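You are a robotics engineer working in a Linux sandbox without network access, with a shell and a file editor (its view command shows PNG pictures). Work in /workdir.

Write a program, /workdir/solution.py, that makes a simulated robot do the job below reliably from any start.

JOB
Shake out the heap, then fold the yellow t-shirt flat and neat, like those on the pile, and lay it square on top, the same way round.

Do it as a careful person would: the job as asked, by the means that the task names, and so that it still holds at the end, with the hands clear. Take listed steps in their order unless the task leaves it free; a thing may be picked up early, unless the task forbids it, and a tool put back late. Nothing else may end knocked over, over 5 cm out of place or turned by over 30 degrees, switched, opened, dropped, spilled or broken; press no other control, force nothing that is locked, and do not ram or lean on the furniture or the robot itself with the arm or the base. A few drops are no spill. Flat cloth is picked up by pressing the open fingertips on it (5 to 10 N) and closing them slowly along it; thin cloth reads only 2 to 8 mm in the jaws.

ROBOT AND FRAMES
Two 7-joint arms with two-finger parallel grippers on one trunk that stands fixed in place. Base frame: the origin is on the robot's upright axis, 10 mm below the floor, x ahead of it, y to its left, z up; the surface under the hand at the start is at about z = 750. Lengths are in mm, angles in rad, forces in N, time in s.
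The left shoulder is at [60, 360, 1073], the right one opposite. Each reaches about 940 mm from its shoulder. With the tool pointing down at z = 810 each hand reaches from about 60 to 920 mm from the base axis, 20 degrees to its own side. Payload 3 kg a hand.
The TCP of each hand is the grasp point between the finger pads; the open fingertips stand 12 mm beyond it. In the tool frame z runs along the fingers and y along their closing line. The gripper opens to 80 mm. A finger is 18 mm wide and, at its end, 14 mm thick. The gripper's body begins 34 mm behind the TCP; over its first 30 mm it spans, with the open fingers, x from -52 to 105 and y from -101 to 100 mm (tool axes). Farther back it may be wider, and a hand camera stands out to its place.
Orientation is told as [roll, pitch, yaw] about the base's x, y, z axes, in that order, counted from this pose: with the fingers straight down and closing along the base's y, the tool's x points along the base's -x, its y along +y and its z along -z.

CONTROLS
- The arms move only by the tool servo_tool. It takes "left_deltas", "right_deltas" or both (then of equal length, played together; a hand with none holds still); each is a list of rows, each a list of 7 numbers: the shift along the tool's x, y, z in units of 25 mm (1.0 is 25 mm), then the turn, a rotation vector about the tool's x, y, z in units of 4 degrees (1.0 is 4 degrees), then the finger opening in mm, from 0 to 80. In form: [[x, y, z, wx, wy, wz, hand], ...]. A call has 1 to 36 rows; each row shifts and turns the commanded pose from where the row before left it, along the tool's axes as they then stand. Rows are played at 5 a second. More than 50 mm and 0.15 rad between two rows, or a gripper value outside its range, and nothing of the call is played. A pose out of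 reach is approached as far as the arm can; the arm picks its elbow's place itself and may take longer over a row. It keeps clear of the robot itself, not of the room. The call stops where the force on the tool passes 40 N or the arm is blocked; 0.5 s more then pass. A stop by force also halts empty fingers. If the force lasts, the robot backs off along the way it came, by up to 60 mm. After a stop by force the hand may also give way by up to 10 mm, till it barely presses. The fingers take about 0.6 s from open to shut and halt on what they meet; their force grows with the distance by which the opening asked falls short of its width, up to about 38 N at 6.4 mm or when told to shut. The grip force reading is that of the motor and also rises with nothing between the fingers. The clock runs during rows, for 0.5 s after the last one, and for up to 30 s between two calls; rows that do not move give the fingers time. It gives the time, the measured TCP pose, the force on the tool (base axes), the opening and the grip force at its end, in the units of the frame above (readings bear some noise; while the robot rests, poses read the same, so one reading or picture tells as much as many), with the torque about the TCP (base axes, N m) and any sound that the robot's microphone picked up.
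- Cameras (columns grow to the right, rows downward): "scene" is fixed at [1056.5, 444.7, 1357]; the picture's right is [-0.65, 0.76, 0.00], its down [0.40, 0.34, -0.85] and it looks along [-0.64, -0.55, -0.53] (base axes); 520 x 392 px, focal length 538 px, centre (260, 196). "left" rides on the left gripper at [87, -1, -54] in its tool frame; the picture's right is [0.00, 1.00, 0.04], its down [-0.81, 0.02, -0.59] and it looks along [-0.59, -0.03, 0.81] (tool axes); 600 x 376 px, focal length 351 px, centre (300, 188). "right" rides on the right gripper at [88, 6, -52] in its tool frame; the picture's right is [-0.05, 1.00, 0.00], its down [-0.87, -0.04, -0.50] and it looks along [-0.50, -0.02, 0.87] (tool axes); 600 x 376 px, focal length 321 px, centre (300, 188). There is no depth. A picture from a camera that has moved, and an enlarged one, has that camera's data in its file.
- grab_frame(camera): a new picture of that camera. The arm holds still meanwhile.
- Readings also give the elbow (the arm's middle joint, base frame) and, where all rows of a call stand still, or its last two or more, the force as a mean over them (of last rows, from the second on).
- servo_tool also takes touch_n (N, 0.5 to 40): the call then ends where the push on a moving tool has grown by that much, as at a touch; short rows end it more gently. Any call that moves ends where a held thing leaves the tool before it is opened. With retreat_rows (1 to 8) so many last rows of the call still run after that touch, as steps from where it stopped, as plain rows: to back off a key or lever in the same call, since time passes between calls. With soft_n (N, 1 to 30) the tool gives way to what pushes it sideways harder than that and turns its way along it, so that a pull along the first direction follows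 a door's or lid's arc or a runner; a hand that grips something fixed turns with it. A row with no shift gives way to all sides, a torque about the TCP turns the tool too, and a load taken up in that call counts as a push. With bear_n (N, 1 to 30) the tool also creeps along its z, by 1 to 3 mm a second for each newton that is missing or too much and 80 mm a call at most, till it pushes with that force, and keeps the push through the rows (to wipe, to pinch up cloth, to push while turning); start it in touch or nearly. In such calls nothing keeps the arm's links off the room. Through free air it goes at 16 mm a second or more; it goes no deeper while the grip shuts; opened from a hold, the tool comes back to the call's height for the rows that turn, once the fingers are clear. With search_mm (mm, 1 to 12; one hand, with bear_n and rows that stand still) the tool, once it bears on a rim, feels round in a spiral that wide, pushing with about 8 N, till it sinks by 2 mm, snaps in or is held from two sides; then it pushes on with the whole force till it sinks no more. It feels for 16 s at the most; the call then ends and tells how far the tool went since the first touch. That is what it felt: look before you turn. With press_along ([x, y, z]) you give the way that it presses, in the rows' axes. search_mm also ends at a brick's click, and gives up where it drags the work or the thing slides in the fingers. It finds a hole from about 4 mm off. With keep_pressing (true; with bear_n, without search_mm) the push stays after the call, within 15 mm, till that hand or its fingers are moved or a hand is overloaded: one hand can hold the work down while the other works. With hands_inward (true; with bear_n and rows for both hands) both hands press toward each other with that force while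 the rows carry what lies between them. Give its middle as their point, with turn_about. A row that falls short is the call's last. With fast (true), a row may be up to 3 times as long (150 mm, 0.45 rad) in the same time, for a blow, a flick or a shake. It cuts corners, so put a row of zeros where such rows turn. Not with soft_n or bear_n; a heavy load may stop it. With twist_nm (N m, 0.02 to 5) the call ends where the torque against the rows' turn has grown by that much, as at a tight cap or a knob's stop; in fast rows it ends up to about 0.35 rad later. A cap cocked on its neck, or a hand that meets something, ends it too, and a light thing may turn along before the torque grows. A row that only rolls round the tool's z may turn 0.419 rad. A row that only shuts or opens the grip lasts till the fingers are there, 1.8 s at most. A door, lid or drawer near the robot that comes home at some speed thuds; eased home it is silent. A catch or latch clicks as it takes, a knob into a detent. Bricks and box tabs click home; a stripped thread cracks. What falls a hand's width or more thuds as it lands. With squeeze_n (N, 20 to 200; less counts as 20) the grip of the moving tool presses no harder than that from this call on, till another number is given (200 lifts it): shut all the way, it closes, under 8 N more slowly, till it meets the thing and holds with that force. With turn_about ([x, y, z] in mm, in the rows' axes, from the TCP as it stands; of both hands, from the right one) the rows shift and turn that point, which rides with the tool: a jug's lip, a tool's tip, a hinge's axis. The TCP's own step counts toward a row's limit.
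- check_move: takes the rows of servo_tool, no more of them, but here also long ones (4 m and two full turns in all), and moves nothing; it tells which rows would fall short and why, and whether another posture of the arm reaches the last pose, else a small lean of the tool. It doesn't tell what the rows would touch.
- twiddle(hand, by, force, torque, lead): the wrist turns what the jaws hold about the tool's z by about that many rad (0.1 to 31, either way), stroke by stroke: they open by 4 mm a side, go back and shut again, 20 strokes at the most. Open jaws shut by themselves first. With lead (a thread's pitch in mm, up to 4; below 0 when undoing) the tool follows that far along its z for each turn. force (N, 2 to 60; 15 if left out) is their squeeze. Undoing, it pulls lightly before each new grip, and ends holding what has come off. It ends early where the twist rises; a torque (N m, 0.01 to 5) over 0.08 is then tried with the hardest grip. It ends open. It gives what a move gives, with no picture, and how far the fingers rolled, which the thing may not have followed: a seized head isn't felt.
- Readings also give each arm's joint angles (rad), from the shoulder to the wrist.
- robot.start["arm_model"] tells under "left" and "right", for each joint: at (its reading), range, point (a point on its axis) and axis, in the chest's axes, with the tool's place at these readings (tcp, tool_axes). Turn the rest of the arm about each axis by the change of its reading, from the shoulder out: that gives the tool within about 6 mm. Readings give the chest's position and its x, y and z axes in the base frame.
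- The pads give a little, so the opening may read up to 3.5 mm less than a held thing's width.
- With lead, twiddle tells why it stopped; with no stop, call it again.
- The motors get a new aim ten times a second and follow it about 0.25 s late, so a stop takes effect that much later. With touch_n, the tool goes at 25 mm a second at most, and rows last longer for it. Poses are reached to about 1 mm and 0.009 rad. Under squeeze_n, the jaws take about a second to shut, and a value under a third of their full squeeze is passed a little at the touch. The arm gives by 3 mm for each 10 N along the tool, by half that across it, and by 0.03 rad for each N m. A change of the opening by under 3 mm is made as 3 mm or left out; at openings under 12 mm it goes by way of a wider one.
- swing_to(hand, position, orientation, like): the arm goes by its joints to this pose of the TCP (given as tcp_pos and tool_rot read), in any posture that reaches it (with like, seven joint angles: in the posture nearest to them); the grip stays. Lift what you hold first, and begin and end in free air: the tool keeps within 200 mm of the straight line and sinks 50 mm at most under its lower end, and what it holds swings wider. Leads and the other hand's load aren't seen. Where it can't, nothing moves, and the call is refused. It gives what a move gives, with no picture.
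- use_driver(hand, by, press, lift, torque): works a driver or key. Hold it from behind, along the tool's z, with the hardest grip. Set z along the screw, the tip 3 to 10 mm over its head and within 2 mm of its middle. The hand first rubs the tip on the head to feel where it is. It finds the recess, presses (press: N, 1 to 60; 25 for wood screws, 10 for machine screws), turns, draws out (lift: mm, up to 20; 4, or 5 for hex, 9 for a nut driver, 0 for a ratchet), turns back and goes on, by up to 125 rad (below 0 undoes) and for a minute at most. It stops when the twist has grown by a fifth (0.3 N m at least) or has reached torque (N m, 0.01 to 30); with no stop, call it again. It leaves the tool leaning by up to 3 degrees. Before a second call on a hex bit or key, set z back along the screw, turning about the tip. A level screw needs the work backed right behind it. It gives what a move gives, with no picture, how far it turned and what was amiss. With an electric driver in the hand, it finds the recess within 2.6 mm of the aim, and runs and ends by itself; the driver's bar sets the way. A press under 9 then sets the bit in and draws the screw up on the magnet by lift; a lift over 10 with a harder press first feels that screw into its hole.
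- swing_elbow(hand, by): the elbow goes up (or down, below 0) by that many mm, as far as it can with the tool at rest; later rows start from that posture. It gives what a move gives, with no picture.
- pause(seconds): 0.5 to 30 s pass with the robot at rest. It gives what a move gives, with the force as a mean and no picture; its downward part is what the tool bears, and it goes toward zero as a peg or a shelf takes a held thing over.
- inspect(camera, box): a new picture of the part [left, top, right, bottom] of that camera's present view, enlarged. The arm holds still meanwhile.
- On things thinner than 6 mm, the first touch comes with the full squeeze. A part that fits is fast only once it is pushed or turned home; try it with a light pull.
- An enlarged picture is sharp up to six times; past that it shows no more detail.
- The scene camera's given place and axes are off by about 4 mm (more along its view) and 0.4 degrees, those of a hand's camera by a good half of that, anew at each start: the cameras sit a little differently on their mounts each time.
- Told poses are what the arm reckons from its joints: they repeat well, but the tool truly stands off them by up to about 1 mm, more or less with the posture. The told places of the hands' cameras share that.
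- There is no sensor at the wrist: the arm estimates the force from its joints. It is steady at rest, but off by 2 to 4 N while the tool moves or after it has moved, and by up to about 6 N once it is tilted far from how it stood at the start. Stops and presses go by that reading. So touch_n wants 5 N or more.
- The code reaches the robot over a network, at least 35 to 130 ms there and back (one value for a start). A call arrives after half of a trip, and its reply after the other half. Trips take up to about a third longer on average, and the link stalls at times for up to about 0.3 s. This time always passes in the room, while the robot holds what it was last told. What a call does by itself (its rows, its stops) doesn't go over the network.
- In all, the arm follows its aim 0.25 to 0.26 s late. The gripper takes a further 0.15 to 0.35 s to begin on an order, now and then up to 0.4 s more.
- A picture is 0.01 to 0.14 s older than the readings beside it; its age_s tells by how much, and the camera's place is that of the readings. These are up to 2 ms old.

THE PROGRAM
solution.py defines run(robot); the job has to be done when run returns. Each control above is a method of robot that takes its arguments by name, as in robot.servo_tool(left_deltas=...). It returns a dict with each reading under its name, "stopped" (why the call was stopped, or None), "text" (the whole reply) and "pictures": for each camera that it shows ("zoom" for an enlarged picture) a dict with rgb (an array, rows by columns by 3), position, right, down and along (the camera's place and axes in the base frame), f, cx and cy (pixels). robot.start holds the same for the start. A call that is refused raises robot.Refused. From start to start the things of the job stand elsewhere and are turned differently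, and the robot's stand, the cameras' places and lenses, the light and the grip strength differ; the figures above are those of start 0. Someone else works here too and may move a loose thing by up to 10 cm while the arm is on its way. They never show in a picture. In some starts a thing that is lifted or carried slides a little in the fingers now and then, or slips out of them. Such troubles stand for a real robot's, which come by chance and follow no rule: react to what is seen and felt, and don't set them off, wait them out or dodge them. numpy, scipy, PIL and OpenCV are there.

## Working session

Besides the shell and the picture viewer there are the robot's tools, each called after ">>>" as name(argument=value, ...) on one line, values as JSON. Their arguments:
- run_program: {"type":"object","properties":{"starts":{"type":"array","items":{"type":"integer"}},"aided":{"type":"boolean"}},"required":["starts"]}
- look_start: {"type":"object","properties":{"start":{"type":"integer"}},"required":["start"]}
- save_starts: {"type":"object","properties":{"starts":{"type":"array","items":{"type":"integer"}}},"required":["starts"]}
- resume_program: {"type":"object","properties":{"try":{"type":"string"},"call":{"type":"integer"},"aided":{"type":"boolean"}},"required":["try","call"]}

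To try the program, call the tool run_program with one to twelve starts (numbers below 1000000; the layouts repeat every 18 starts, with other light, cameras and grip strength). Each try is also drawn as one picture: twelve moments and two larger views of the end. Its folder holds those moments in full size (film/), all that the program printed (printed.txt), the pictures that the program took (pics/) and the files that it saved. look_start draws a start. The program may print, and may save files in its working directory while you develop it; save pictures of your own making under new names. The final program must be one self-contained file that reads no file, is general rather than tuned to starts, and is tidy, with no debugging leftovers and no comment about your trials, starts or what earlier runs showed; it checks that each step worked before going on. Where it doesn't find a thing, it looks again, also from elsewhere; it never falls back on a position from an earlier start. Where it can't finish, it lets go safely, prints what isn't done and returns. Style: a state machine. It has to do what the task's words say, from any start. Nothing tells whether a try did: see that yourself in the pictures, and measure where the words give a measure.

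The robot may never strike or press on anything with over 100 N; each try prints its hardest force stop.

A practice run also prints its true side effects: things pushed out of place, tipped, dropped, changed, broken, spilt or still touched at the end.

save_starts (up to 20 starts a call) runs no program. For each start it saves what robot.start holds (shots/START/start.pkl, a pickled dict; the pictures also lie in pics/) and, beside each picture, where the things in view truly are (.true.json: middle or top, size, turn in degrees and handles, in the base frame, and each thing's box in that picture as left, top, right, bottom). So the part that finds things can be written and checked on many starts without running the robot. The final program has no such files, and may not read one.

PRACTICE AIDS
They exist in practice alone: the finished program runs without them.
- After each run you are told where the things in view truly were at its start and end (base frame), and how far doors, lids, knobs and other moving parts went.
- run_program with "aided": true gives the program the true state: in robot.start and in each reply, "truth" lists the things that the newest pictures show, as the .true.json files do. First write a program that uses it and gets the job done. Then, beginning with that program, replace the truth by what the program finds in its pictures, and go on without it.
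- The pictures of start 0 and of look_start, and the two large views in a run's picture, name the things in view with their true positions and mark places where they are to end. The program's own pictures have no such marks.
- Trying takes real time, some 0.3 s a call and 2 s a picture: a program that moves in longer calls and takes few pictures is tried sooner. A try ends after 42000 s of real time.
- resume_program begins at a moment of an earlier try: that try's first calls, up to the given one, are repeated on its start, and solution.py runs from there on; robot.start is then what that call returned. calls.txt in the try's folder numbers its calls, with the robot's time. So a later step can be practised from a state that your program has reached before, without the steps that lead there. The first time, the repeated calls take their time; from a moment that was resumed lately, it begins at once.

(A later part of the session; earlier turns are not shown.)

```bash
cd /workdir && cat src/c_vision.py
```

```text
# A map is a view from straight above: rows run along the base's x, columns along its y.
CELL = 1.5
MAP_CORNER = np.array([150.0, -480.0])
MAP_XY = MAP_CORNER + CELL * np.stack(np.mgrid[:640, :820], axis=-1)

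# A t-shirt's shape as (down from the back of the neck, sideways); its size is fitted.
COLLAR_TIP, CUFF_TOP, CUFF_LOW, ARMPIT, HEM_CORNER = (-12, 47), (81, 214), (153, 171), (140, 134), (343, 134)
HALF_OUTLINE = np.array([(0, 0), (-1, 30), COLLAR_TIP, CUFF_TOP, CUFF_LOW, ARMPIT, HEM_CORNER, (343, 0)], float)
OUTLINE = np.vstack([HALF_OUTLINE, HALF_OUTLINE[-2::-1] * [1, -1]])


class Frame:
    """A garment's place: s runs down from its neck, t sideways toward the robot's left."""

    def __init__(self, origin, angle):
        self.origin, self.angle = np.array(origin, float), angle
        self.yaw = wrap(angle, 0.0, np.pi)
        self.down, self.left = heading(angle), heading(self.yaw + np.pi / 2)

    def at(self, s, t):
        return self.origin + np.multiply.outer(s, self.down) + np.multiply.outer(t, self.left)

    def local(self, xy):
        return (xy - self.origin) @ np.array([self.down, self.left]).T


class View:
    """A hand camera's picture in logarithmic colours, without the hand's own fingers."""

    def __init__(self, picture, hand_pose, opening):
        self.picture = picture
        self.colours = np.log(cv2.GaussianBlur(picture["rgb"].astype(np.float32), (0, 0), 1.0) + 8)
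        self.clear = np.ones(self.colours.shape[:2], np.uint8)
        for side in (1, -1):
            finger = np.array([(x, side * (opening / 2 + y), z) for x in (-13, 13)
                               for y, z in ((-3, 15), (17, 15), (-3, -34), (32, -34))])
            pixels = self.pixels(hand_pose[:3] + finger @ tool_axes(hand_pose).T)
            cv2.fillConvexPoly(self.clear, cv2.convexHull(pixels.astype(np.int32)), 0)

    def pixels(self, points):
        p = self.picture
        rays = points - p["position"]
        depth = np.maximum(rays @ p["along"], 1.0)
        return np.stack([p["cx"] - 0.5 + p["f"] * (rays @ p["right"]) / depth,
                         p["cy"] - 0.5 + p["f"] * (rays @ p["down"]) / depth], axis=-1).astype(np.float32)

    def maps(self, z):
        """Yellowness, redness and brightness of the plane at height z, and where it is seen."""
        pixels = self.pixels(np.dstack([MAP_XY, np.full(MAP_XY.shape[:2], z)]))
        red, green, blue = cv2.split(cv2.remap(self.colours, pixels, None, cv2.INTER_LINEAR,
                                               borderMode=cv2.BORDER_REPLICATE))
        seen = cv2.remap(self.clear, pixels, None, cv2.INTER_NEAREST) > 0
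        return (red + green) / 2 - blue, red - green, (red + green) / 2, seen


def sample(field, xy):
    cells = np.moveaxis((np.asarray(xy) - MAP_CORNER) / CELL, -1, 0)
    return ndimage.map_coordinates(field.astype(np.float32, copy=False), cells, order=1,
                                   mode="nearest", output=float)


def along_line(corners, spacing=6.0):
    corners = np.asarray(corners, float)
    run = np.r_[0, np.cumsum(np.linalg.norm(np.diff(corners, axis=0), axis=1))]
    stations = np.linspace(0, run[-1], int(run[-1] / spacing) + 2)
    return np.stack([np.interp(stations, run, c) for c in corners.T], axis=1)


def filled(polygon):
    mask = np.zeros(MAP_XY.shape[:2], np.uint8)
    cv2.fillPoly(mask, [np.round((polygon - MAP_CORNER)[:, ::-1] / CELL).astype(np.int32)], 1)
    return mask > 0


def depth_in(mask):
    """How far each cell lies inside the mask; negative outside."""
    inside, outside = (cv2.distanceTransform(m.astype(np.uint8), cv2.DIST_L2, 0) for m in (mask, ~mask))
    return CELL * np.where(mask, inside - 0.5, 0.5 - outside)


def opened(mask, width):
    size = int(width / CELL) | 1
    disc = cv2.getStructuringElement(cv2.MORPH_ELLIPSE, (size, size))
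    return cv2.morphologyEx(mask.astype(np.uint8), cv2.MORPH_OPEN, disc) > 0


def largest_blob(mask):
    labels, count = ndimage.label(mask)
    if not count:
        return mask
    return ndimage.binary_fill_holes(labels == 1 + np.argmax(np.bincount(labels.ravel())[1:]))


def area(mask):
    return mask.sum() * CELL ** 2


def blend(fields, weights):
    return sum(f * w for f, w in zip(fields, weights)) / np.maximum(sum(weights), 1e-6)


def fit(misses, guess, scales):
    """The parameters that make misses(parameters) smallest, and the misses that remain."""
    guess, scales = np.array(guess, float), np.array(scales, float)
    result = optimize.least_squares(lambda x: misses(guess + (x - 10) * scales), np.full(len(guess), 10.0),
                                    loss="soft_l1", f_scale=1.5, diff_step=0.03, max_nfev=60)
    return guess + (result.x - 10) * scales, np.abs(result.fun)


def search_shirt(views, z):
    """The place where a t-shirt's outline has most yellow inside against outside, and that contrast."""
    maps = [view.maps(z) for view in views.values()]
    seen = [m[3] for m in maps]
    yellow = blend([m[0] - np.median(m[0][m[3]]) for m in maps], seen)
    coarse = 4
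    yellow = cv2.resize(np.maximum(yellow, 0).astype(np.float32), None, fx=1 / coarse, fy=1 / coarse,
                        interpolation=cv2.INTER_AREA)
    best = (-np.inf, None)
    for angle in rad(np.arange(0, 360, 4)):
        shirt = Frame(-170 * heading(angle), angle)
        shape = np.zeros((101, 101), np.uint8)
        cv2.fillPoly(shape, [np.round(shirt.at(*OUTLINE.T)[:, ::-1] / (coarse * CELL) + 50).astype(np.int32)], 1)
        inner = shape - cv2.erode(shape, np.ones((7, 7)))
        outer = cv2.dilate(shape, np.ones((7, 7))) - shape
        score = cv2.filter2D(yellow, -1, inner / inner.sum() - outer / outer.sum(), borderType=cv2.BORDER_CONSTANT)
        if score.max() > best[0]:
            cell = np.array(np.unravel_index(score.argmax(), score.shape))
            best = (score.max(), Frame(shirt.origin + MAP_CORNER + (cell * coarse + 1.5) * CELL, angle))
    return best[1], best[0]


class ClothColour:
    """How one camera shows the shirt's yellow against the table."""

    def __init__(self, view, shirt, z):
        yellow, red, _, seen = view.maps(z)
        depth = depth_in(filled(shirt.at(*OUTLINE.T)))
        cloth, table = seen & (depth > 12), seen & (depth < -10) & (depth > -40)
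        if min(cloth.sum(), table.sum()) < 1000:
            raise Trouble("too little of the shirt is in view")
        self.cloth = np.median(yellow[cloth]), np.median(red[cloth])
        self.table = np.percentile(yellow[table], 70), np.median(red[table])

    def share(self, yellow, red):
        """About 1 on the cloth, 0 on anything else."""
        share = np.clip((yellow - self.table[0]) / (self.cloth[0] - self.table[0]), 0, 1)
        tint = np.abs(red - self.table[1] - share * (self.cloth[1] - self.table[1]))
        return share * np.clip((0.11 - tint) / 0.06, 0, 1)


def cloth_mask(views, colours, z, within=True):
    """The shirt's outline at height z; each camera counts most for what lies under it."""
    shares, weights = [], []
    for hand, view in views.items():
        yellow, red, _, seen = view.maps(z)
        shares.append(colours[hand].share(yellow, red))
        weights.append(seen / (1 + np.sum((MAP_XY - view.picture["position"][:2]) ** 2, axis=-1) / 200 ** 2))
    return largest_blob(opened((blend(shares, weights) > 0.55) & within, 7))


def fit_outline(mask, guess, points, size):
    """Lay points of the shirt's shape on the mask's edge: frame, (length, width) scale and misses."""
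    depth = depth_in(mask)

    def misses(p):
        return np.r_[sample(depth, Frame(p[:2], p[2]).at(*(points * p[3:]).T)), 60 * (p[3:] - size)]

    p, left_over = fit(misses, [*guess.origin, guess.angle, *size], [1, 1, 0.004, 0.004, 0.006])
    return Frame(p[:2], p[2]), p[3:], left_over[:-2]


def fit_cuff(mask, shirt, side, size):
    """The middle of a sleeve's cuff, the way the sleeve points, and how well it fits."""
    depth = depth_in(mask)
    half = np.linalg.norm(np.subtract(CUFF_TOP, CUFF_LOW) * size) / 2 - 2
    shape = along_line([(-55, -half), (0, -half), (0, half), (-18, half)], 4.0)
    middle = np.add(CUFF_TOP, CUFF_LOW) * size / 2
    offsets = np.stack(np.mgrid[-36:38:2, -56:18:2], axis=-1).reshape(-1, 2)
    best = (np.inf,)
    for droop in rad(np.arange(10, 82, 3)):
        out, across = np.array([np.sin(droop), np.cos(droop)]), np.array([np.cos(droop), -np.sin(droop)])
        points = (middle + offsets)[:, None] + shape @ np.array([out, across])
        misses = np.minimum(np.abs(sample(depth, shirt.at(points[..., 0], side * points[..., 1]))), 15).mean(axis=1)
        if misses.min() < best[0]:
            best = (misses.min(), middle + offsets[misses.argmin()], out)
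    return best[1], best[2], best[0]


def find_table(views, shirt, z):
    """The table's near right corner as a frame, or None where its edges do not stand out."""
    maps = [view.maps(z)[2:] for view in views.values()]
    corners = shirt.at(*OUTLINE.T)

    def edge(inward, along):
        offsets = (corners @ inward).min() + np.arange(-220, 16, 2.0)
        stations = np.arange((corners @ along).min() + 20, (corners @ along).max(), 8.0)
        grid = offsets[:, None, None] * inward + stations[None, :, None] * along
        total = count = 0
        for bright, seen in maps:
            values, known = sample(bright, grid), sample(seen, grid) > 0.99
            known = known[4:] & known[:-4]
            total += (np.clip(values[4:] - values[:-4], -0.6, 0.6) * known).sum(axis=1)
            count += known.sum(axis=1)
        steps = ndimage.uniform_filter1d(total / np.maximum(count, len(stations) / 2), 3)
        return steps.max(), offsets[2 + steps.argmax()]

    found = []
    for angle in shirt.yaw + rad(np.arange(-25, 25.5, 0.5)):
        ahead, left = heading(angle), heading(angle + np.pi / 2)
        (near_step, near), (right_step, right) = edge(ahead, left), edge(left, ahead)
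        found.append((near_step + right_step, min(near_step, right_step), Frame(near * ahead + right * left, angle)))
    _, weakest, corner = max(found, key=lambda f: f[0])
    return corner if weakest > 0.2 else None


def spot_pile(views, z, within):
    """The middle of a folded garment that is neither yellow nor wood, or None."""
    maps = [view.maps(z) for view in views.values()]
    cool = blend([m[1] < np.median(m[1][m[3]]) - 0.25 for m in maps], [m[3] for m in maps]) > 0.4
    blob = largest_blob(opened(cool & within, 45))
    return MAP_XY[blob].mean(axis=0) if area(blob) > 5000 else None


def extent(points, frame):
    """The lowest and highest (s, t) of the points."""
    local = frame.local(points)
    return local.min(axis=0), local.max(axis=0)


def edge_angle(mask):
    """The direction of a roughly rectangular mask's edges, up to quarter turns."""
    smooth = cv2.GaussianBlur(mask.astype(np.float32), (0, 0), 4)
    slope = cv2.Scharr(smooth, -1, 0, 1) + 1j * cv2.Scharr(smooth, -1, 1, 0)
    slope = slope[np.abs(slope) > 0.5]
    angle = np.angle(np.sum(np.abs(slope) * np.exp(4j * np.angle(slope)))) / 4
    for _ in range(3):
        off = wrap(np.angle(slope) - angle, 0.0, np.pi / 2)
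        angle += np.average(off, weights=np.abs(slope) * np.exp(-(off / 0.2) ** 2))
    return angle


def measure_pile(view, middle, z):
    """The top garment's frame, set at its middle, and its (length, width); None if it is unclear."""
    yellow, red, bright, seen = view.maps(z)
    reach = np.linalg.norm(MAP_XY - middle, axis=-1)
    core = seen & (reach < 35)
    if not core.any():
        return None
    alike = np.hypot(yellow - np.median(yellow[core]), red - np.median(red[core])) < 0.3
    mask = largest_blob(opened(alike & seen & (reach < 200), 5))
    if not 12000 < area(mask) < 50000 or not seen[depth_in(mask) > -4].all():
        return None
    points, found = MAP_XY[mask], []
    for angle in edge_angle(mask) + np.arange(4) * np.pi / 2:
        frame = Frame(points.mean(axis=0), angle)
        low, high = extent(points, frame)
        s, t = (frame.local(points) - [low[0], (low[1] + high[1]) / 2]).T
        t = t / (high[1] - low[1])
        tips = max(s[(side * t > 0.18) & (side * t < 0.36)].min() for side in (1, -1))
        notch = s[np.abs(t) < 0.1].min() - tips
        ribbing = bright[mask].mean() - bright[mask][(np.abs(t) < 0.25) & (s > 12) & (s < 58)].mean()
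        found.append((notch / 7 + ribbing / 0.1, Frame(frame.at(*(low + high) / 2), angle), high - low))
    found.sort(key=lambda f: -f[0])
    return found[0][1:] if found[0][0] - found[1][0] > 0.4 else None
```

```bash
cd /workdir && cat dev/base.py dev/common.py dev/e3.py
```

```text
import time, pickle
import numpy as np, cv2
from scipy.spatial.transform import Rotation as Rot

R0 = np.diag([-1.0, 1.0, -1.0])
HANDS = ("left", "right")
def rz(a): return Rot.from_rotvec([0, 0, a]).as_matrix()
def ry(a): return Rot.from_rotvec([0, a, 0]).as_matrix()
def rx(a): return Rot.from_rotvec([a, 0, 0]).as_matrix()
def down(yaw=0.0): return rz(yaw) @ R0
def lean(R, toward, ang):
    """wrist leans toward the given horizontal direction"""
    t = np.array([toward[0], toward[1], 0.0]); t /= np.linalg.norm(t)
    return Rot.from_rotvec(np.cross([0, 0, 1.0], t) * ang).as_matrix() @ R
D = np.radians
def P(xy, z): return np.array([xy[0], xy[1], z], float)

class Bot:
    def __init__(s, robot):
        s.r = robot; s.last = robot.start
        s.grip = {h: (80.0 if robot.start[h + "_opening"] > 70 else (0.0 if robot.start[h + "_grip_force"] > 3 else robot.start[h + "_opening"])) for h in HANDS}
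        s.cam = {}
        s.n = 0
        s.t0 = time.time()
        s.note(robot.start)
    def note(s, rep):
        if "left_tcp_pos" in rep: s.last = rep
        for h, p in rep.get("pictures", {}).items():
            if h in HANDS:
                pos, R = s.pose(h)
                s.cam[h] = (R.T @ (np.array(p["position"]) - pos), R.T @ np.array([p["right"], p["down"], p["along"]]).T)
        if "truth" in rep:
            t = rep["truth"]; t = t["things"] if isinstance(t, dict) else t
            s.truth = {**getattr(s, "truth", {}), **{x["name"]: x for x in t}}
        return rep
    def pose(s, h):
        return np.array(s.last[h + "_tcp_pos"], float), Rot.from_euler("xyz", s.last[h + "_tool_rot"]).as_matrix() @ R0
    def rows(s, h, path, grip=None):
        p, R = s.pose(h); out = []
        for i, (q, Q) in enumerate(path):
            Q = R if Q is None else Q
            g = s.grip[h] if grip is None else (grip[i] if np.ndim(grip) else grip)
            out.append([*(R.T @ (q - p) / 25), *(Rot.from_matrix(R.T @ Q).as_rotvec() / D(4)), float(g)])
            p, R = q, Q
        return [[float(v) for v in r] for r in out]
    def play(s, paths, grips=None, tag="", **kw):
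        grips = grips or {}
        rows = {h: s.rows(h, paths[h], grips.get(h)) for h in paths}
        n = len(next(iter(rows.values())))
        for i in range(0, n, 36):
            t = time.time()
            rep = s.note(s.r.servo_tool(**{h + "_deltas": rows[h][i:i + 36] for h in rows}, **kw))
            s.n += 1
            print(f"[{s.n}] {tag} rows {min(36,n-i)} t={rep['time_s']} real {time.time()-t:.1f} stop={rep['stopped']}",
                  *[f"| {h[0]} {rep[h+'_tcp_pos']} F{rep[h+'_force']} o{rep[h+'_opening']} g{rep[h+'_grip_force']}" for h in rows])
            if rep["stopped"]: break
        for h in rows: s.grip[h] = rows[h][-1][6]
        return rep
    def interp(s, goals, step=40, turn=0.14, nmin=1):
        n = nmin; d = {}
        for h, (q, Q) in goals.items():
            p, R = s.pose(h); Q = R if Q is None else Q
            w = Rot.from_matrix(Q @ R.T).as_rotvec()
            d[h] = (p, R, np.array(q, float), w)
            n = max(n, int(np.ceil(np.linalg.norm(q - p) / step)), int(np.ceil(np.linalg.norm(w) / turn)))
        return {h: [(p + (q - p) * k / n, Rot.from_rotvec(w * k / n).as_matrix() @ R) for k in range(1, n + 1)] for h, (p, R, q, w) in d.items()}
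    def go(s, goals, step=40, turn=0.14, grips=None, nmin=1, **kw):
        rep = s.play(s.interp(goals, step, turn, nmin), grips, **kw)
        for h, (q, Q) in goals.items():
            e = np.linalg.norm(s.pose(h)[0] - q)
            if e > 4 and not rep["stopped"]: print("   SHORT", h, round(e, 1), rep["text"][-300:])
        return rep
    def quick(s, goals, **kw):
        return s.go(goals, step=90, turn=0.3, fast=True, **kw)
    def cam_pose(s, h, eye, target, yaw=0.0):
        """tool pose that puts the camera at eye, looking at target"""
        a = np.array(target, float) - eye; a /= np.linalg.norm(a)
        r = rz(yaw) @ np.array([0, 1.0, 0]); r -= a * (r @ a); r /= np.linalg.norm(r)
        C = np.array([r, np.cross(a, r), a]).T
        cp, cR = s.cam[h]; R = C @ cR.T
        return np.array(eye, float) - R @ cp, R
    def shot(s, c):
        t = time.time()
        rep = s.note(s.r.grab_frame(camera=c)); s.n += 1
        print(f"[{s.n}] shot {c} t={rep.get('time_s')} real {time.time()-t:.1f}")
        return rep["pictures"][c]
_print = print
def print(*a, **k):
    with open("log.txt", "a") as f: _print(*a, file=f, **k)
class Frame:
    def __init__(s, b):
        y = b.truth["yellow t-shirt"]
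        oc = np.array(y["own_corners"]); s.o = np.array(y["neck"])[:2]
        hem = (oc[0] + oc[1])[:2] / 2; s.u = (hem - s.o) / np.linalg.norm(hem - s.o); s.v = np.array([-s.u[1], s.u[0]])
        if s.v[1] < 0: s.v = -s.v
        s.ang = np.arctan2(-s.v[0], s.v[1])
    def at(s, a, t): return s.o + s.u * a + s.v * t
    def loc(s, p): return [round(float((np.array(p[:2]) - s.o) @ s.u)), round(float((np.array(p[:2]) - s.o) @ s.v))] + ([p[2]] if len(p) > 2 else [])
SG = {"left": 1, "right": -1}
def report(b, tag, F=None):
    y = b.truth["yellow t-shirt"]; F = F or Frame(b)
    print("##", tag, "neck", y["neck"], F.loc(y["neck"]), "ang %.1f" % np.degrees(F.ang), "own", [F.loc(p) for p in y["own_corners"]], "corners", [F.loc(p) for p in y["corners"]], "top", y["top_z"], "c", F.loc(y["centre"]), {k: v for k, v in y.items() if k not in ("neck", "own_corners", "corners", "top_z", "centre", "name", "box")})
def poly(b, pts, step=45):
    """pts: hand -> list of (pos, R or None)"""
    cur = {h: b.pose(h) for h in pts}; out = {h: [] for h in pts}
    for k in range(len(next(iter(pts.values())))):
        n = 1; d = {}
        for h in pts:
            q, Q = pts[h][k]; p, R = cur[h]; Q = R if Q is None else Q
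            w = Rot.from_matrix(Q @ R.T).as_rotvec(); d[h] = (p, R, np.array(q, float), w); cur[h] = (np.array(q, float), Q)
            st = step[k] if np.ndim(step) else step
            n = max(n, int(np.ceil(np.linalg.norm(q - p) / st)), int(np.ceil(np.linalg.norm(w) / 0.14)))
        for h, (p, R, q, w) in d.items():
            out[h] += [(p + (q - p) * i / n, Rot.from_rotvec(w * i / n).as_matrix() @ R) for i in range(1, n + 1)]
    return out

def unit(v): v = np.array(v, float); return v / np.linalg.norm(v)
def out_lane(b, hands=HANDS):
    g = {}
    for h in hands:
        p, R = b.pose(h); g[h] = (np.array([p[0], SG[h] * max(SG[h] * p[1], 230), max(p[2], b.zt + 170)]), R)
    b.quick(g, tag="out")
def look(b, tag, h="right", H=400, F=None, c=None):
    o = "left" if h == "right" else "right"
    c = np.array(b.truth["yellow t-shirt"]["centre"], float) if c is None else c
    out_lane(b)
    b.quick({h: b.cam_pose(h, c + [0, 0, H], c + [20, 0, 0]), o: (np.array([480, SG[o] * 400, 1000.0]), down(-SG[o] * 0.5))}, grips={h: 80}, tag="look")
    b.shot(h); report(b, tag, F)
def pinch(b, goals, w, force=7, dz=0):
    zt = b.zt
    w = w if isinstance(w, dict) else {h: w for h in goals}
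    if len(goals) > 1:
        b.quick({h: (np.array([p[0], SG[h] * max(SG[h] * p[1], 200), zt + 150]), R) for h, (p, R) in goals.items()}, grips=w, tag="lane")
    b.quick({h: (P(p, zt + 70), R) for h, (p, R) in goals.items()}, grips=w, tag="above")
    b.go({h: (P(p, zt + 14.5 + dz), R) for h, (p, R) in goals.items()}, step=20, tag="down")
    if b.pm == 0:
        b.play({h: [b.pose(h)] * 5 for h in goals}, bear_n=force, squeeze_n=60, grips={h: [w[h]] * 3 + [0, 0] for h in goals}, tag="pinch")
    elif b.pm == 1:
        b.play({h: [b.pose(h)] * 5 for h in goals}, bear_n=force, grips={h: [w[h]] * 3 + [0, 0] for h in goals}, tag="pinch")
def release(b, hands, away, w=36, sweep=30):
    pa = {}
    for h in hands:
        p, R = b.pose(h); a = P(away, 0)
        pa[h] = [(p, R), (p + a * sweep * .5 + [0, 0, 2], R), (p + a * sweep + [0, 0, 5], R), (p + a * (sweep + 12) + [0, 0, 20], R), (p + a * (sweep + 15) + [0, 0, 65], R)]
    b.play(pa, grips={h: w for h in hands}, tag="release")
def flip(b, bite=37, w=44, T=108):
    F = Frame(b); zt = b.zt
    Rr = {h: down(F.ang - SG[h] * D(90)) for h in HANDS}
    s0 = 20 + (T - 108) * .56 + bite - w / 2
    pinch(b, {h: (F.at(s0, SG[h] * T), Rr[h]) for h in HANDS}, w)
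    both = lambda lst: {h: [(P(F.at(s, SG[h] * (T + 2)), zt + z), None) for s, z in lst] for h in HANDS}
    b.play(poly(b, both([(130, 390)])), tag="lift")
    b.play(both([(130, 450), (130, 380), (130, 450), (130, 380), (130, 380)]), fast=True, tag="shake")
    lay = [(-50, 350), (-25, 305), (240, 60), (300, 22)]
    b.play(poly(b, both(lay), [45, 30, 40, 30]), tag="lay")
    release(b, HANDS, F.u)
def side(b, F, sg, bite=22, T=74):
    zt = b.zt; w = bite + 12
    far, near = ("left", "right") if sg > 0 else ("right", "left")
    oc = [F.loc(p) for p in b.truth["yellow t-shirt"]["own_corners"]]
    hc = max(oc[:2], key=lambda p: sg * p[1]); tip = max(oc[2:], key=lambda p: sg * p[1])
    g = {far: (tip[0] + 14, sg * tip[1] - 5 - bite), near: (hc[0] - 18, sg * hc[1] - bite)}   # inner pad
    R = {h: down(F.ang) for h in g}
    pinch(b, {h: (F.at(s, sg * (t + w / 2)), R[h]) for h, (s, t) in g.items()}, w)
    pa = {}
    for h, (s, t) in g.items():
        r = t - T - 2; c = t + w / 2 - r
        pa[h] = [(P(F.at(s, sg * (c + r * np.cos(a))), zt + 16 + 0.8 * r * np.sin(a) + 12 * a / np.pi), R[h]) for a in np.linspace(0, np.pi, 11)[1:]]
    b.play(pa, tag="fold")
    b.shot(far)
    release(b, HANDS, -sg * F.v)
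def half(b, F, opt, bite=24, tilt=3):
    zt = b.zt; w = bite + 14; T = 52
    if opt == 1: n = -F.u; s_in = 0 + bite; d = -1
    else: n = F.u; s_in = b.hem - bite; d = 1
    R = {h: lean(lean(down(F.ang - SG[h] * D(90)), SG[h] * F.v, D(20)), n, D(tilt)) for h in HANDS}
    pinch(b, {h: (F.at(s_in + d * w / 2, SG[h] * (T + 4)), R[h]) for h in HANDS}, w, dz=4)
    r = abs(s_in - b.hem / 2); c = s_in + d * w / 2 - d * r
    pa = {h: [(P(F.at(c + d * r * np.cos(a), SG[h] * (T + 4)), zt + 20 + 0.8 * r * np.sin(a) + 18 * a / np.pi), lean(R[h], -n, D(25) * a / np.pi)) for a in np.linspace(0, np.pi, 14)[1:]] for h in HANDS}
    b.play(pa, tag="half")
    b.shot("left")
    release(b, HANDS, -n)
def carry(b, F, opt, where, bite=35, tilt=8):
    zt = b.zt; w = bite + 20; h = "left"
    y = b.truth["yellow t-shirt"]; neck = np.array(y["neck"][:2])
    cd = F.u if opt == 1 else -F.u
    ctr = neck - cd * 82
    pa_ = D(b.truth["linen board"]["yaw"] + 90); pd = np.array([np.cos(pa_), np.sin(pa_)])
    pc = np.array(b.truth["folded blue t-shirt"]["centre"][:2]); pz = zt + 42
    perp = lambda v: np.array([-v[1], v[0]])
    if where == "open": n, n2, Ln = cd, pd, 168
    elif where == "fold": n, n2, Ln = -cd, -pd, 172
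    else: n, n2, Ln = -perp(cd), -perp(pd), 152
    def facing(n, pref):
        a = np.arctan2(n[1], n[0]) + np.pi / 2
        return (a - pref + np.pi / 2) % np.pi - np.pi / 2 + pref
    yaw = facing(n, D(-50))
    turn = np.arctan2(np.cross(P(n if opt == 1 else -n, 0), P(n2, 0))[2], (n if opt == 1 else -n) @ n2)
    b.quick({"right": (np.array([480, -400, 1000.0]), down(0.5))}, tag="park")
    g = ctr + n * (Ln / 2 - bite + w / 2)
    pinch(b, {h: (g, lean(down(yaw), n, D(tilt)))}, w, dz=6, force=9)
    Lh = Ln - bite
    m = n if opt == 1 else -n
    b.play(poly(b, {h: [(P(g - n * 25, zt + 80), None), (P(g - n * 90, zt + Lh + 90), lean(down(yaw), m, D(35)))]}, 30), tag="lift")
    b.shot("left")
    p = b.pose(h)[0]
    b.quick({"right": b.cam_pose("right", p + [0, -330, 60], p - [0, 0, 70], D(90))}, tag="peek"); b.shot("right"); report(b, "hang", F)
    R2 = lean(down(yaw + turn), n2, D(35))
    e = pc - n2 * Ln / 2
    pts = [(P(e + n2 * 10, pz + Lh + 45), R2)] + [(P(e + n2 * Lh * np.sin(a), pz + 22 + (Lh - 12) * np.cos(a)), None) for a in np.linspace(0.25, np.pi / 2, 8)]
    b.play(poly(b, {h: pts}, 35), tag="place")
    b.shot("left")
    release(b, [h], n2, w=45, sweep=40)
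    b.quick({h: b.cam_pose(h, P(pc, pz + 300), P(pc, pz))}, grips={h: 80}, tag="look"); b.shot(h)
    F.o = pc; F.u = -pd; F.v = perp(F.u); report(b, "end", F)
    b.quick({h: b.cam_pose(h, P(pc + [0, -260], pz + 150), P(pc, pz), D(90))}, tag="look"); b.shot(h)
def run(robot):
    b = Bot(robot)
    k = start_id(robot) // 18
    t0 = time.time()
    b.zt = b.truth["yellow t-shirt"]["centre"][2] - 2
    b.pm = k % 2
    bite = [16, 22, 28][k % 3]
    opt, where = [(1, "open"), (1, "fold"), (1, "side"), (2, "open"), (2, "fold"), (1, "open")][k // 2]
    flip(b, *[(37, 44, 108), (30, 40, 125)][k // 2 % 2])
    look(b, "flipped")
    F = Frame(b)
    side(b, F, 1, bite)
    look(b, "side1", F=F)
    F.o = np.array(b.truth["yellow t-shirt"]["neck"][:2])
    side(b, F, -1, bite)
    look(b, "side2", F=F)
    F.o = np.array(b.truth["yellow t-shirt"]["neck"][:2])
    b.hem = np.mean([F.loc(p)[0] for p in b.truth["yellow t-shirt"]["own_corners"][:2]])
    half(b, F, opt)
    look(b, "half", F=F, H=300, h="left")
    if "linen board" not in b.truth or "folded blue t-shirt" not in b.truth:
        b.truth["linen board"] = {"yaw": 80}; b.truth["folded blue t-shirt"] = {"centre": [501, 416, 780]}
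    carry(b, F, opt, where)
    _print("wall", round(t0) % 10000, round(time.time() - t0))
```

```bash
cd /workdir && cat dev/dbg.py dev/off.py dev/multi.py dev/mock.py dev/e4.py dev/t1.py; head -c 600 dev/ids.py
```

```text
import time as _time, pickle as _pickle
_print = print
def print(*a, **k):
    with open("log.txt", "a") as f: _print(*a, file=f, **k)
class Spy:
    def __init__(s, robot):
        s.r = robot; s.start = robot.start; s.Refused = robot.Refused; s.n = 0; s.truth = {}; s.t0 = _time.time(); s.see(robot.start); s.state = robot.start
        global SPY; SPY = s
    def see(s, rep):
        for t in rep.get("truth", []): s.truth[t["name"]] = t
    def __getattr__(s, name):
        def call(**kw):
            import sys
            f = sys._getframe(1); names = []
            while f and f.f_code.co_name != "run": names.append(f.f_code.co_name); f = f.f_back
            tag = "/".join(n for n in names[::-1] if n not in ("play", "follow", "go", "picture", "<dictcomp>", "<listcomp>", "work"))
            t = _time.time(); rep = getattr(s.r, name)(**kw); s.n += 1; s.see(rep)
            notes = [l for l in rep.get("text", "").split("\n") if not l.startswith(("time_s", "left_", "right_", "chest", "left joints", "right joints", "pictures"))]
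            line = f"[{s.n}] {tag} {name if name != 'servo_tool' else ''} t={rep.get('time_s')} r{_time.time()-t:.0f}"
            if "left_tcp_pos" in rep:
                s.state = rep
                for h in HANDS:
                    if h + "_deltas" in kw or kw.get("hand") == h:
                        line += f" | {h[0]} {np.round(rep[h+'_tcp_pos']).astype(int).tolist()} Fz{rep[h+'_force'][2]:.0f} o{rep[h+'_opening']} g{rep[h+'_grip_force']:.0f} q" + ",".join("%.1f" % q for q in rep[h + '_joint angles'])
            if name == "grab_frame":
                p = dict(rep["pictures"][kw["camera"]]); p["truth"] = dict(s.truth); p["tag"] = tag
                p["readings"] = {k: v for k, v in s.state.items() if k.startswith(("left_", "right_"))}
                p["rgb"] = cv2.imencode(".png", p["rgb"])[1]
                _pickle.dump(p, open(f"p{s.n:03d}_{kw['camera']}.pkl", "wb")); notes = []
            print(line, ("NOTE " + " ".join(notes)[:420]) if notes else "")
            return rep
        return call
import glob,pickle,sys,time,os
sys.path.insert(0,'dev')
from view import sheet
for f in ('a_head','b_arms','c_vision','d_job'):
    if os.path.exists(f'src/{f}.py'): exec(compile(open(f'src/{f}.py').read(),f,'exec'))
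np.set_printoptions(precision=2,suppress=True,linewidth=200)
def lv(f):
    p=pickle.load(open(f,'rb'));p['rgb']=cv2.imdecode(p['rgb'],1);h=f.split('_')[-1][:-4];r=p['readings']
    ax=Rotation.from_euler('xyz',r[h+'_tool_rot']).as_matrix()@TOOL_DOWN
    return h,View(p,pose_from_axes(h,r[h+'_tcp_pos'],ax),r[h+'_opening'])
def rundirs(n): return sorted(glob.glob(f'runs/{n}_*'),key=lambda d:int(''.join(c for c in d.split('start')[1].split('_')[0] if c.isdigit())))
def rgbmap(v,z):
    px=v.pixels(np.dstack([MAP_XY,np.full(MAP_XY.shape[:2],z)]));return cv2.remap(v.picture['rgb'][:,:,::-1].copy(),px,None,1)
def draw(im,xy,col,closed=False): cv2.polylines(im,[np.round((np.array(xy)-MAP_CORNER)[:,::-1]/CELL*8).astype('int32')],closed,col,1,cv2.LINE_AA,3)
def outline(im,m,col): cv2.drawContours(im,cv2.findContours(m.astype('uint8'),0,1)[0],-1,col,1)
def crop(im,c,hx,hy):
    i,j=((np.array(c)-MAP_CORNER)/CELL).astype(int);a,b=int(hx/CELL),int(hy/CELL);return np.pad(im,((300,300),(300,300),(0,0)))[i+300-a:i+300+a,j+300-b:j+300+b].copy()
import sys;sys.path.insert(0,'dev')
from view import *
# usage: multi.py RUN width idx... (indices among program pictures, in order)
ds=sorted(glob.glob(f'runs/{sys.argv[1]}_*'),key=lambda d:int(''.join(c for c in d.split('start')[1].split('_')[0] if c.isdigit())))
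import os
if os.environ.get("S"): ds=[d for d in ds if d.split("start")[1] in os.environ["S"].split()]
idx=[int(a) for a in sys.argv[3:]];w=int(sys.argv[2]);ims=[]
for d in ds:
    fs=[f for f in sorted(glob.glob(d+'/pics/*.png')) if not os.path.basename(f).startswith('000')]
    for i in idx:
        try: im=cv2.imread(fs[i]);n=os.path.basename(fs[i])[:-4]
        except IndexError: im=np.zeros((376,600,3),'uint8');n=''
        if im.shape[1]!=600: im=cv2.resize(im,(600,376))
        cv2.putText(im,d.split('start')[1]+' '+n,(4,24),0,.8,(0,0,255),2);ims.append(im)
cols=len(idx)*max(1,1600//(w*len(idx)))
sheet(ims,'pics/sheet.png',cols,w)
import pickle,json,sys,numpy as np,runpy,copy
from scipy.spatial.transform import Rotation as Rot
R0=np.diag([-1.,1,-1])
class Robot:
    class Refused(Exception): pass
    def __init__(s,n):
        s.start=pickle.load(open(f'shots/{n}/start.pkl','rb'));th={}
        for c in ('scene','left','right'):
            for t in json.load(open(f'shots/{n}/pics/000_{c}.true.json'))['things']: th[t['name']]=t
        s.start['truth']=list(th.values());s.s={k:v for k,v in s.start.items()};s.s['pictures']={}
    def servo_tool(s,left_deltas=None,right_deltas=None,fast=False,**kw):
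        s.s=dict(s.s)
        if left_deltas and right_deltas: assert len(left_deltas)==len(right_deltas)
        for h,rows in (('left',left_deltas),('right',right_deltas)):
            if not rows: continue
            assert 1<=len(rows)<=36
            p=np.array(s.s[h+'_tcp_pos']);R=Rot.from_euler('xyz',s.s[h+'_tool_rot']).as_matrix()@R0
            for r in rows:
                r=np.array(r);k=3 if fast else 1
                assert np.linalg.norm(r[:3])*25<=50*k and np.linalg.norm(r[3:6])*np.radians(4)<=.15*k and 0<=r[6]<=80,r
                p=p+R@r[:3]*25;R=R@Rot.from_rotvec(r[3:6]*np.radians(4)).as_matrix()
            s.s[h+'_tcp_pos']=p.round(1).tolist();s.s[h+'_tool_rot']=Rot.from_matrix(R@R0.T).as_euler('xyz').tolist();s.s[h+'_opening']=max(3.,rows[-1][6]);s.s[h+'_grip_force']=38. if rows[-1][6]<1 else 0.
        s.s['time_s']=round(s.s['time_s']+.5+.2*len(left_deltas or right_deltas),1)
        return s.s
    def grab_frame(s,camera): return {'pictures':{camera:s.start['pictures'][camera]} if camera=='scene' else Lazy(s,camera),'stopped':None}
    def inspect(s,camera,box): return {'pictures':{'zoom':s.start['pictures'][camera]},'stopped':None}
    def check_move(s,**k): return {'text':'every row is in reach','stopped':None}
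    def pause(s,seconds): return s.s
def Lazy(s,h):
    p=dict(s.start['pictures'][h]);Ra=Rot.from_euler('xyz',s.start[h+'_tool_rot']).as_matrix();Rb=Rot.from_euler('xyz',s.s[h+'_tool_rot']).as_matrix();M=Rb@Ra.T
    p['position']=M@(np.array(p['position'])-s.start[h+'_tcp_pos'])+s.s[h+'_tcp_pos']
    for k in('right','down','along'):p[k]=M@np.array(p[k])
    return {h:p}
if __name__=='__main__':
    import io,contextlib
    for n in sys.argv[1:]:
        r=Robot(int(n))
        with contextlib.redirect_stdout(io.StringIO()): runpy.run_path('solution.py')['run'](r)
        print(n,'ok',r.s['time_s'],end='; ')
def run(robot):
    robot = Spy(robot); A = Arms(robot); T = robot.truth
    y = T["yellow t-shirt"]; zt = y["centre"][2] - 2; c = np.array(y["centre"][:2])
    def tr(name, f):
        try: f()
        except Trouble as e: print("TROUBLE", name, e); _print("TROUBLE", name, str(e)[:80]); raise
    def survey(c):
        A.part(zt + 170)
        A.go({h: A.camera_pose(h, np.r_[c + [0, SIDE[h] * 140], zt + 450], np.r_[c + [-25, SIDE[h] * 20], zt], np.pi) for h in HANDS}, jaws=80)
    try:
        tr("survey", lambda: survey(np.array([600, 20.])))
        A.picture("left"); A.picture("right")
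        pc = np.array(T["folded blue t-shirt"]["centre"][:2]) if "folded blue t-shirt" in T else np.array([550, 400])
        tr("pile", lambda: A.go({"left": A.camera_pose("left", np.r_[pc, zt + 340], np.r_[pc - [15, 0], zt], np.pi)}))
        A.picture("left")
        pa = rad(T["linen board"]["yaw"] + 90); pd = heading(pa)
        oc = np.array(y["own_corners"]); o = np.array(y["neck"][:2]); u = unit((oc[0] + oc[1])[:2] / 2 - o); a = angle_of(u); v = heading(a + np.pi / 2)
        hem = o + u * max(-45, (450 - o[0]) / u[0]); at = lambda s, t: hem + u * (343 - s) + v * t
        z0 = zt + 30
        print("== flip")
        G = lambda s, z, ln=0: {h: pose(at(s, SIDE[h] * 130), z0 + z, a - SIDE[h] * np.pi / 2, u * rad(ln)) for h in HANDS}
        tr("f1", lambda: A.enter({h: pose(o + u * 40 + v * SIDE[h] * 130, z0 + 20, a - SIDE[h] * np.pi / 2) for h in HANDS}, 40))
        for g in [G(200, 400), G(380, 320), G(20, 15)]: tr("f2", lambda: A.go(g))
        print(A.can_follow({h: [g] for h, g in G(20, 15, 25).items()}))
        for sg in (1, -1):
            print("== side", sg)
            tr("survey", lambda: survey(at(165, 0)))
            far, near = HANDS[::sg]
            S = lambda t1, t2, z, dy, s1=110: {far: pose(at(s1, sg * t1), z0 + z, a - sg * rad(180 - dy)), near: pose(at(328, sg * t2), z0 + z * .4 + 10, a + sg * np.pi, -u * rad(22))}
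            tr("s1", lambda: A.enter(S(190, 130, 30, 31), 34))
            tr("s2", lambda: A.go(S(90, 100, 90, 0)))
            tr("s3", lambda: A.go(S(-45, 10, 30, -31)))
            print("margin", [A.can_follow({h: [g] for h, g in S(-45, 10, 30, -31, s1).items()}) for s1 in (130, 150, 170)])
        print("== half")
        tr("survey", lambda: survey(at(165, 0)))
        Hf = lambda s, z, ln, l2=0: {h: pose(at(s, SIDE[h] * 62), z0 + z, a - SIDE[h] * np.pi / 2, SIDE[h] * v * rad(ln) - u * rad(l2)) for h in HANDS}
        tr("h1", lambda: A.enter(Hf(10, 20, 24), 38))
        print("margin", [A.can_follow({h: [g] for h, g in Hf(10, 20, l).items()}) for l in (20, 16, 12)])
        tr("h2", lambda: A.go(Hf(160, 120, 22), 40))
        tr("h3", lambda: A.go(Hf(350, 40, 16), 40))
        print("margin", [A.can_follow({h: [g] for h, g in Hf(350, 40, l).items()}) for l in (12, 8, 4)])
        tr("survey", lambda: survey(at(250, 0)))
        print("== carry")
        A.go({"right": pose((480, -380), 1020, rad(90))})
        tr("c1", lambda: A.go({"left": pose(at(320, 0), z0 + 20, a - np.pi / 2, -u * rad(8))}))
        tr("c2", lambda: A.go({"left": pose(at(240, 0), z0 + 220, a - np.pi / 2)}, 40))
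        for ln in (35, 25, 15, 0):
            route = [pose(pc - pd * 75, z0 + 220, pa - rad(270))] + [pose(pc - pd * (80 - 130 * np.sin(k)), z0 + 60 + 120 * np.cos(k), pa - rad(270), pd * rad(ln) * k / 1.57) for k in (.3, .7, 1.1, 1.57)]
            route.append(shifted(route[-1], pd * 50, 30))
            if A.can_follow({"left": route}): break
        _print("lean", ln)
        tr("c3", lambda: A.follow({"left": route}))
    except Trouble: pass
from off import *
ims=[]
for d in rundirs(sys.argv[1]):
    fs=sorted(glob.glob(d+'/p*.pkl'));V=dict(lv(f) for f in fs[:2]);pv=lv(fs[2])[1];T=pv.picture['truth'];y=T['yellow t-shirt'];zt=T['linen board']['foot_top_z'][0]
    t0=time.time()
    F,con=search_shirt(V,745);col={h:ClothColour(v,F,745) for h,v in V.items()}
    m=cloth_mask(V,col,zt+3);F,size,mi=fit_outline(m,F,along_line(OUTLINE),(1,1))
    tb=find_table(V,F,zt);on=(tb.local(MAP_XY)>-5).all(-1)
    pc=spot_pile(V,zt+36,on);P,ps=measure_pile(pv,pc,zt+36)
    cu=[fit_cuff(m,F,s,size) for s in(1,-1)]
    print(d[9:],'con %.2f'%con,'neck err',F.local(np.array(y['neck'][:2])),size,'miss %.1f %.1f'%(mi.mean(),np.percentile(mi,90)),'table %.0f'%np.degrees(tb.angle),tb.local(np.zeros(2)).round(),tb.local(F.origin).round(),'pile',P.local(pc).round(),P.local(np.array(T['linen board']['centre'][:2])).round(),'%.1f'%np.degrees(wrap(P.angle-rad(T['linen board']['yaw']-90))),ps.round(),cu[0][0].round(),'%.1fs'%(time.time()-t0))
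    im=rgbmap(V['right'],zt);outline(im,m,(255,0,0));draw(im,tb.at(np.array([500,0,0]),np.array([0,0,800])),(0,255,0));ims.append(im)
sheet(ims,'pics/sheet.png',4,400)
IDS={3: [650.0, 256.0, 1006.0, 516.8, -245.5, 1027.9], 83: [544.5, 187.7, 1001.9, 492.1, -189.9, 986.2], 56: [543.5, 210.6, 993.5, 495.0, -256.8, 1022.3], 5002: [522.6, 184.5, 1009.0, 640.6, -206.7, 1013.1], 8: [621.2, 214.2, 987.5, 623.7, -313.8, 1008.1], 5: [595.4, 280.1, 1050.8, 589.2, -285.5, 997.5], 17: [551.4, 170.6, 989.3, 495.7, -190.7, 1004.0], 137: [486.6, 180.0, 1061.0, 592.1, -282.7, 991.3], 9: [504.8, 204.4, 971.2, 511.8, -240.1, 1016.1], 2: [501.4, 262.7, 1029.5, 471.4, -225.0, 983.7], 11: [631.7, 282.5, 992.5, 589.3, -309.0, 1001.6], 13: [620.4, 284.5, 1027.1, 603.9, -281.6, 107
```

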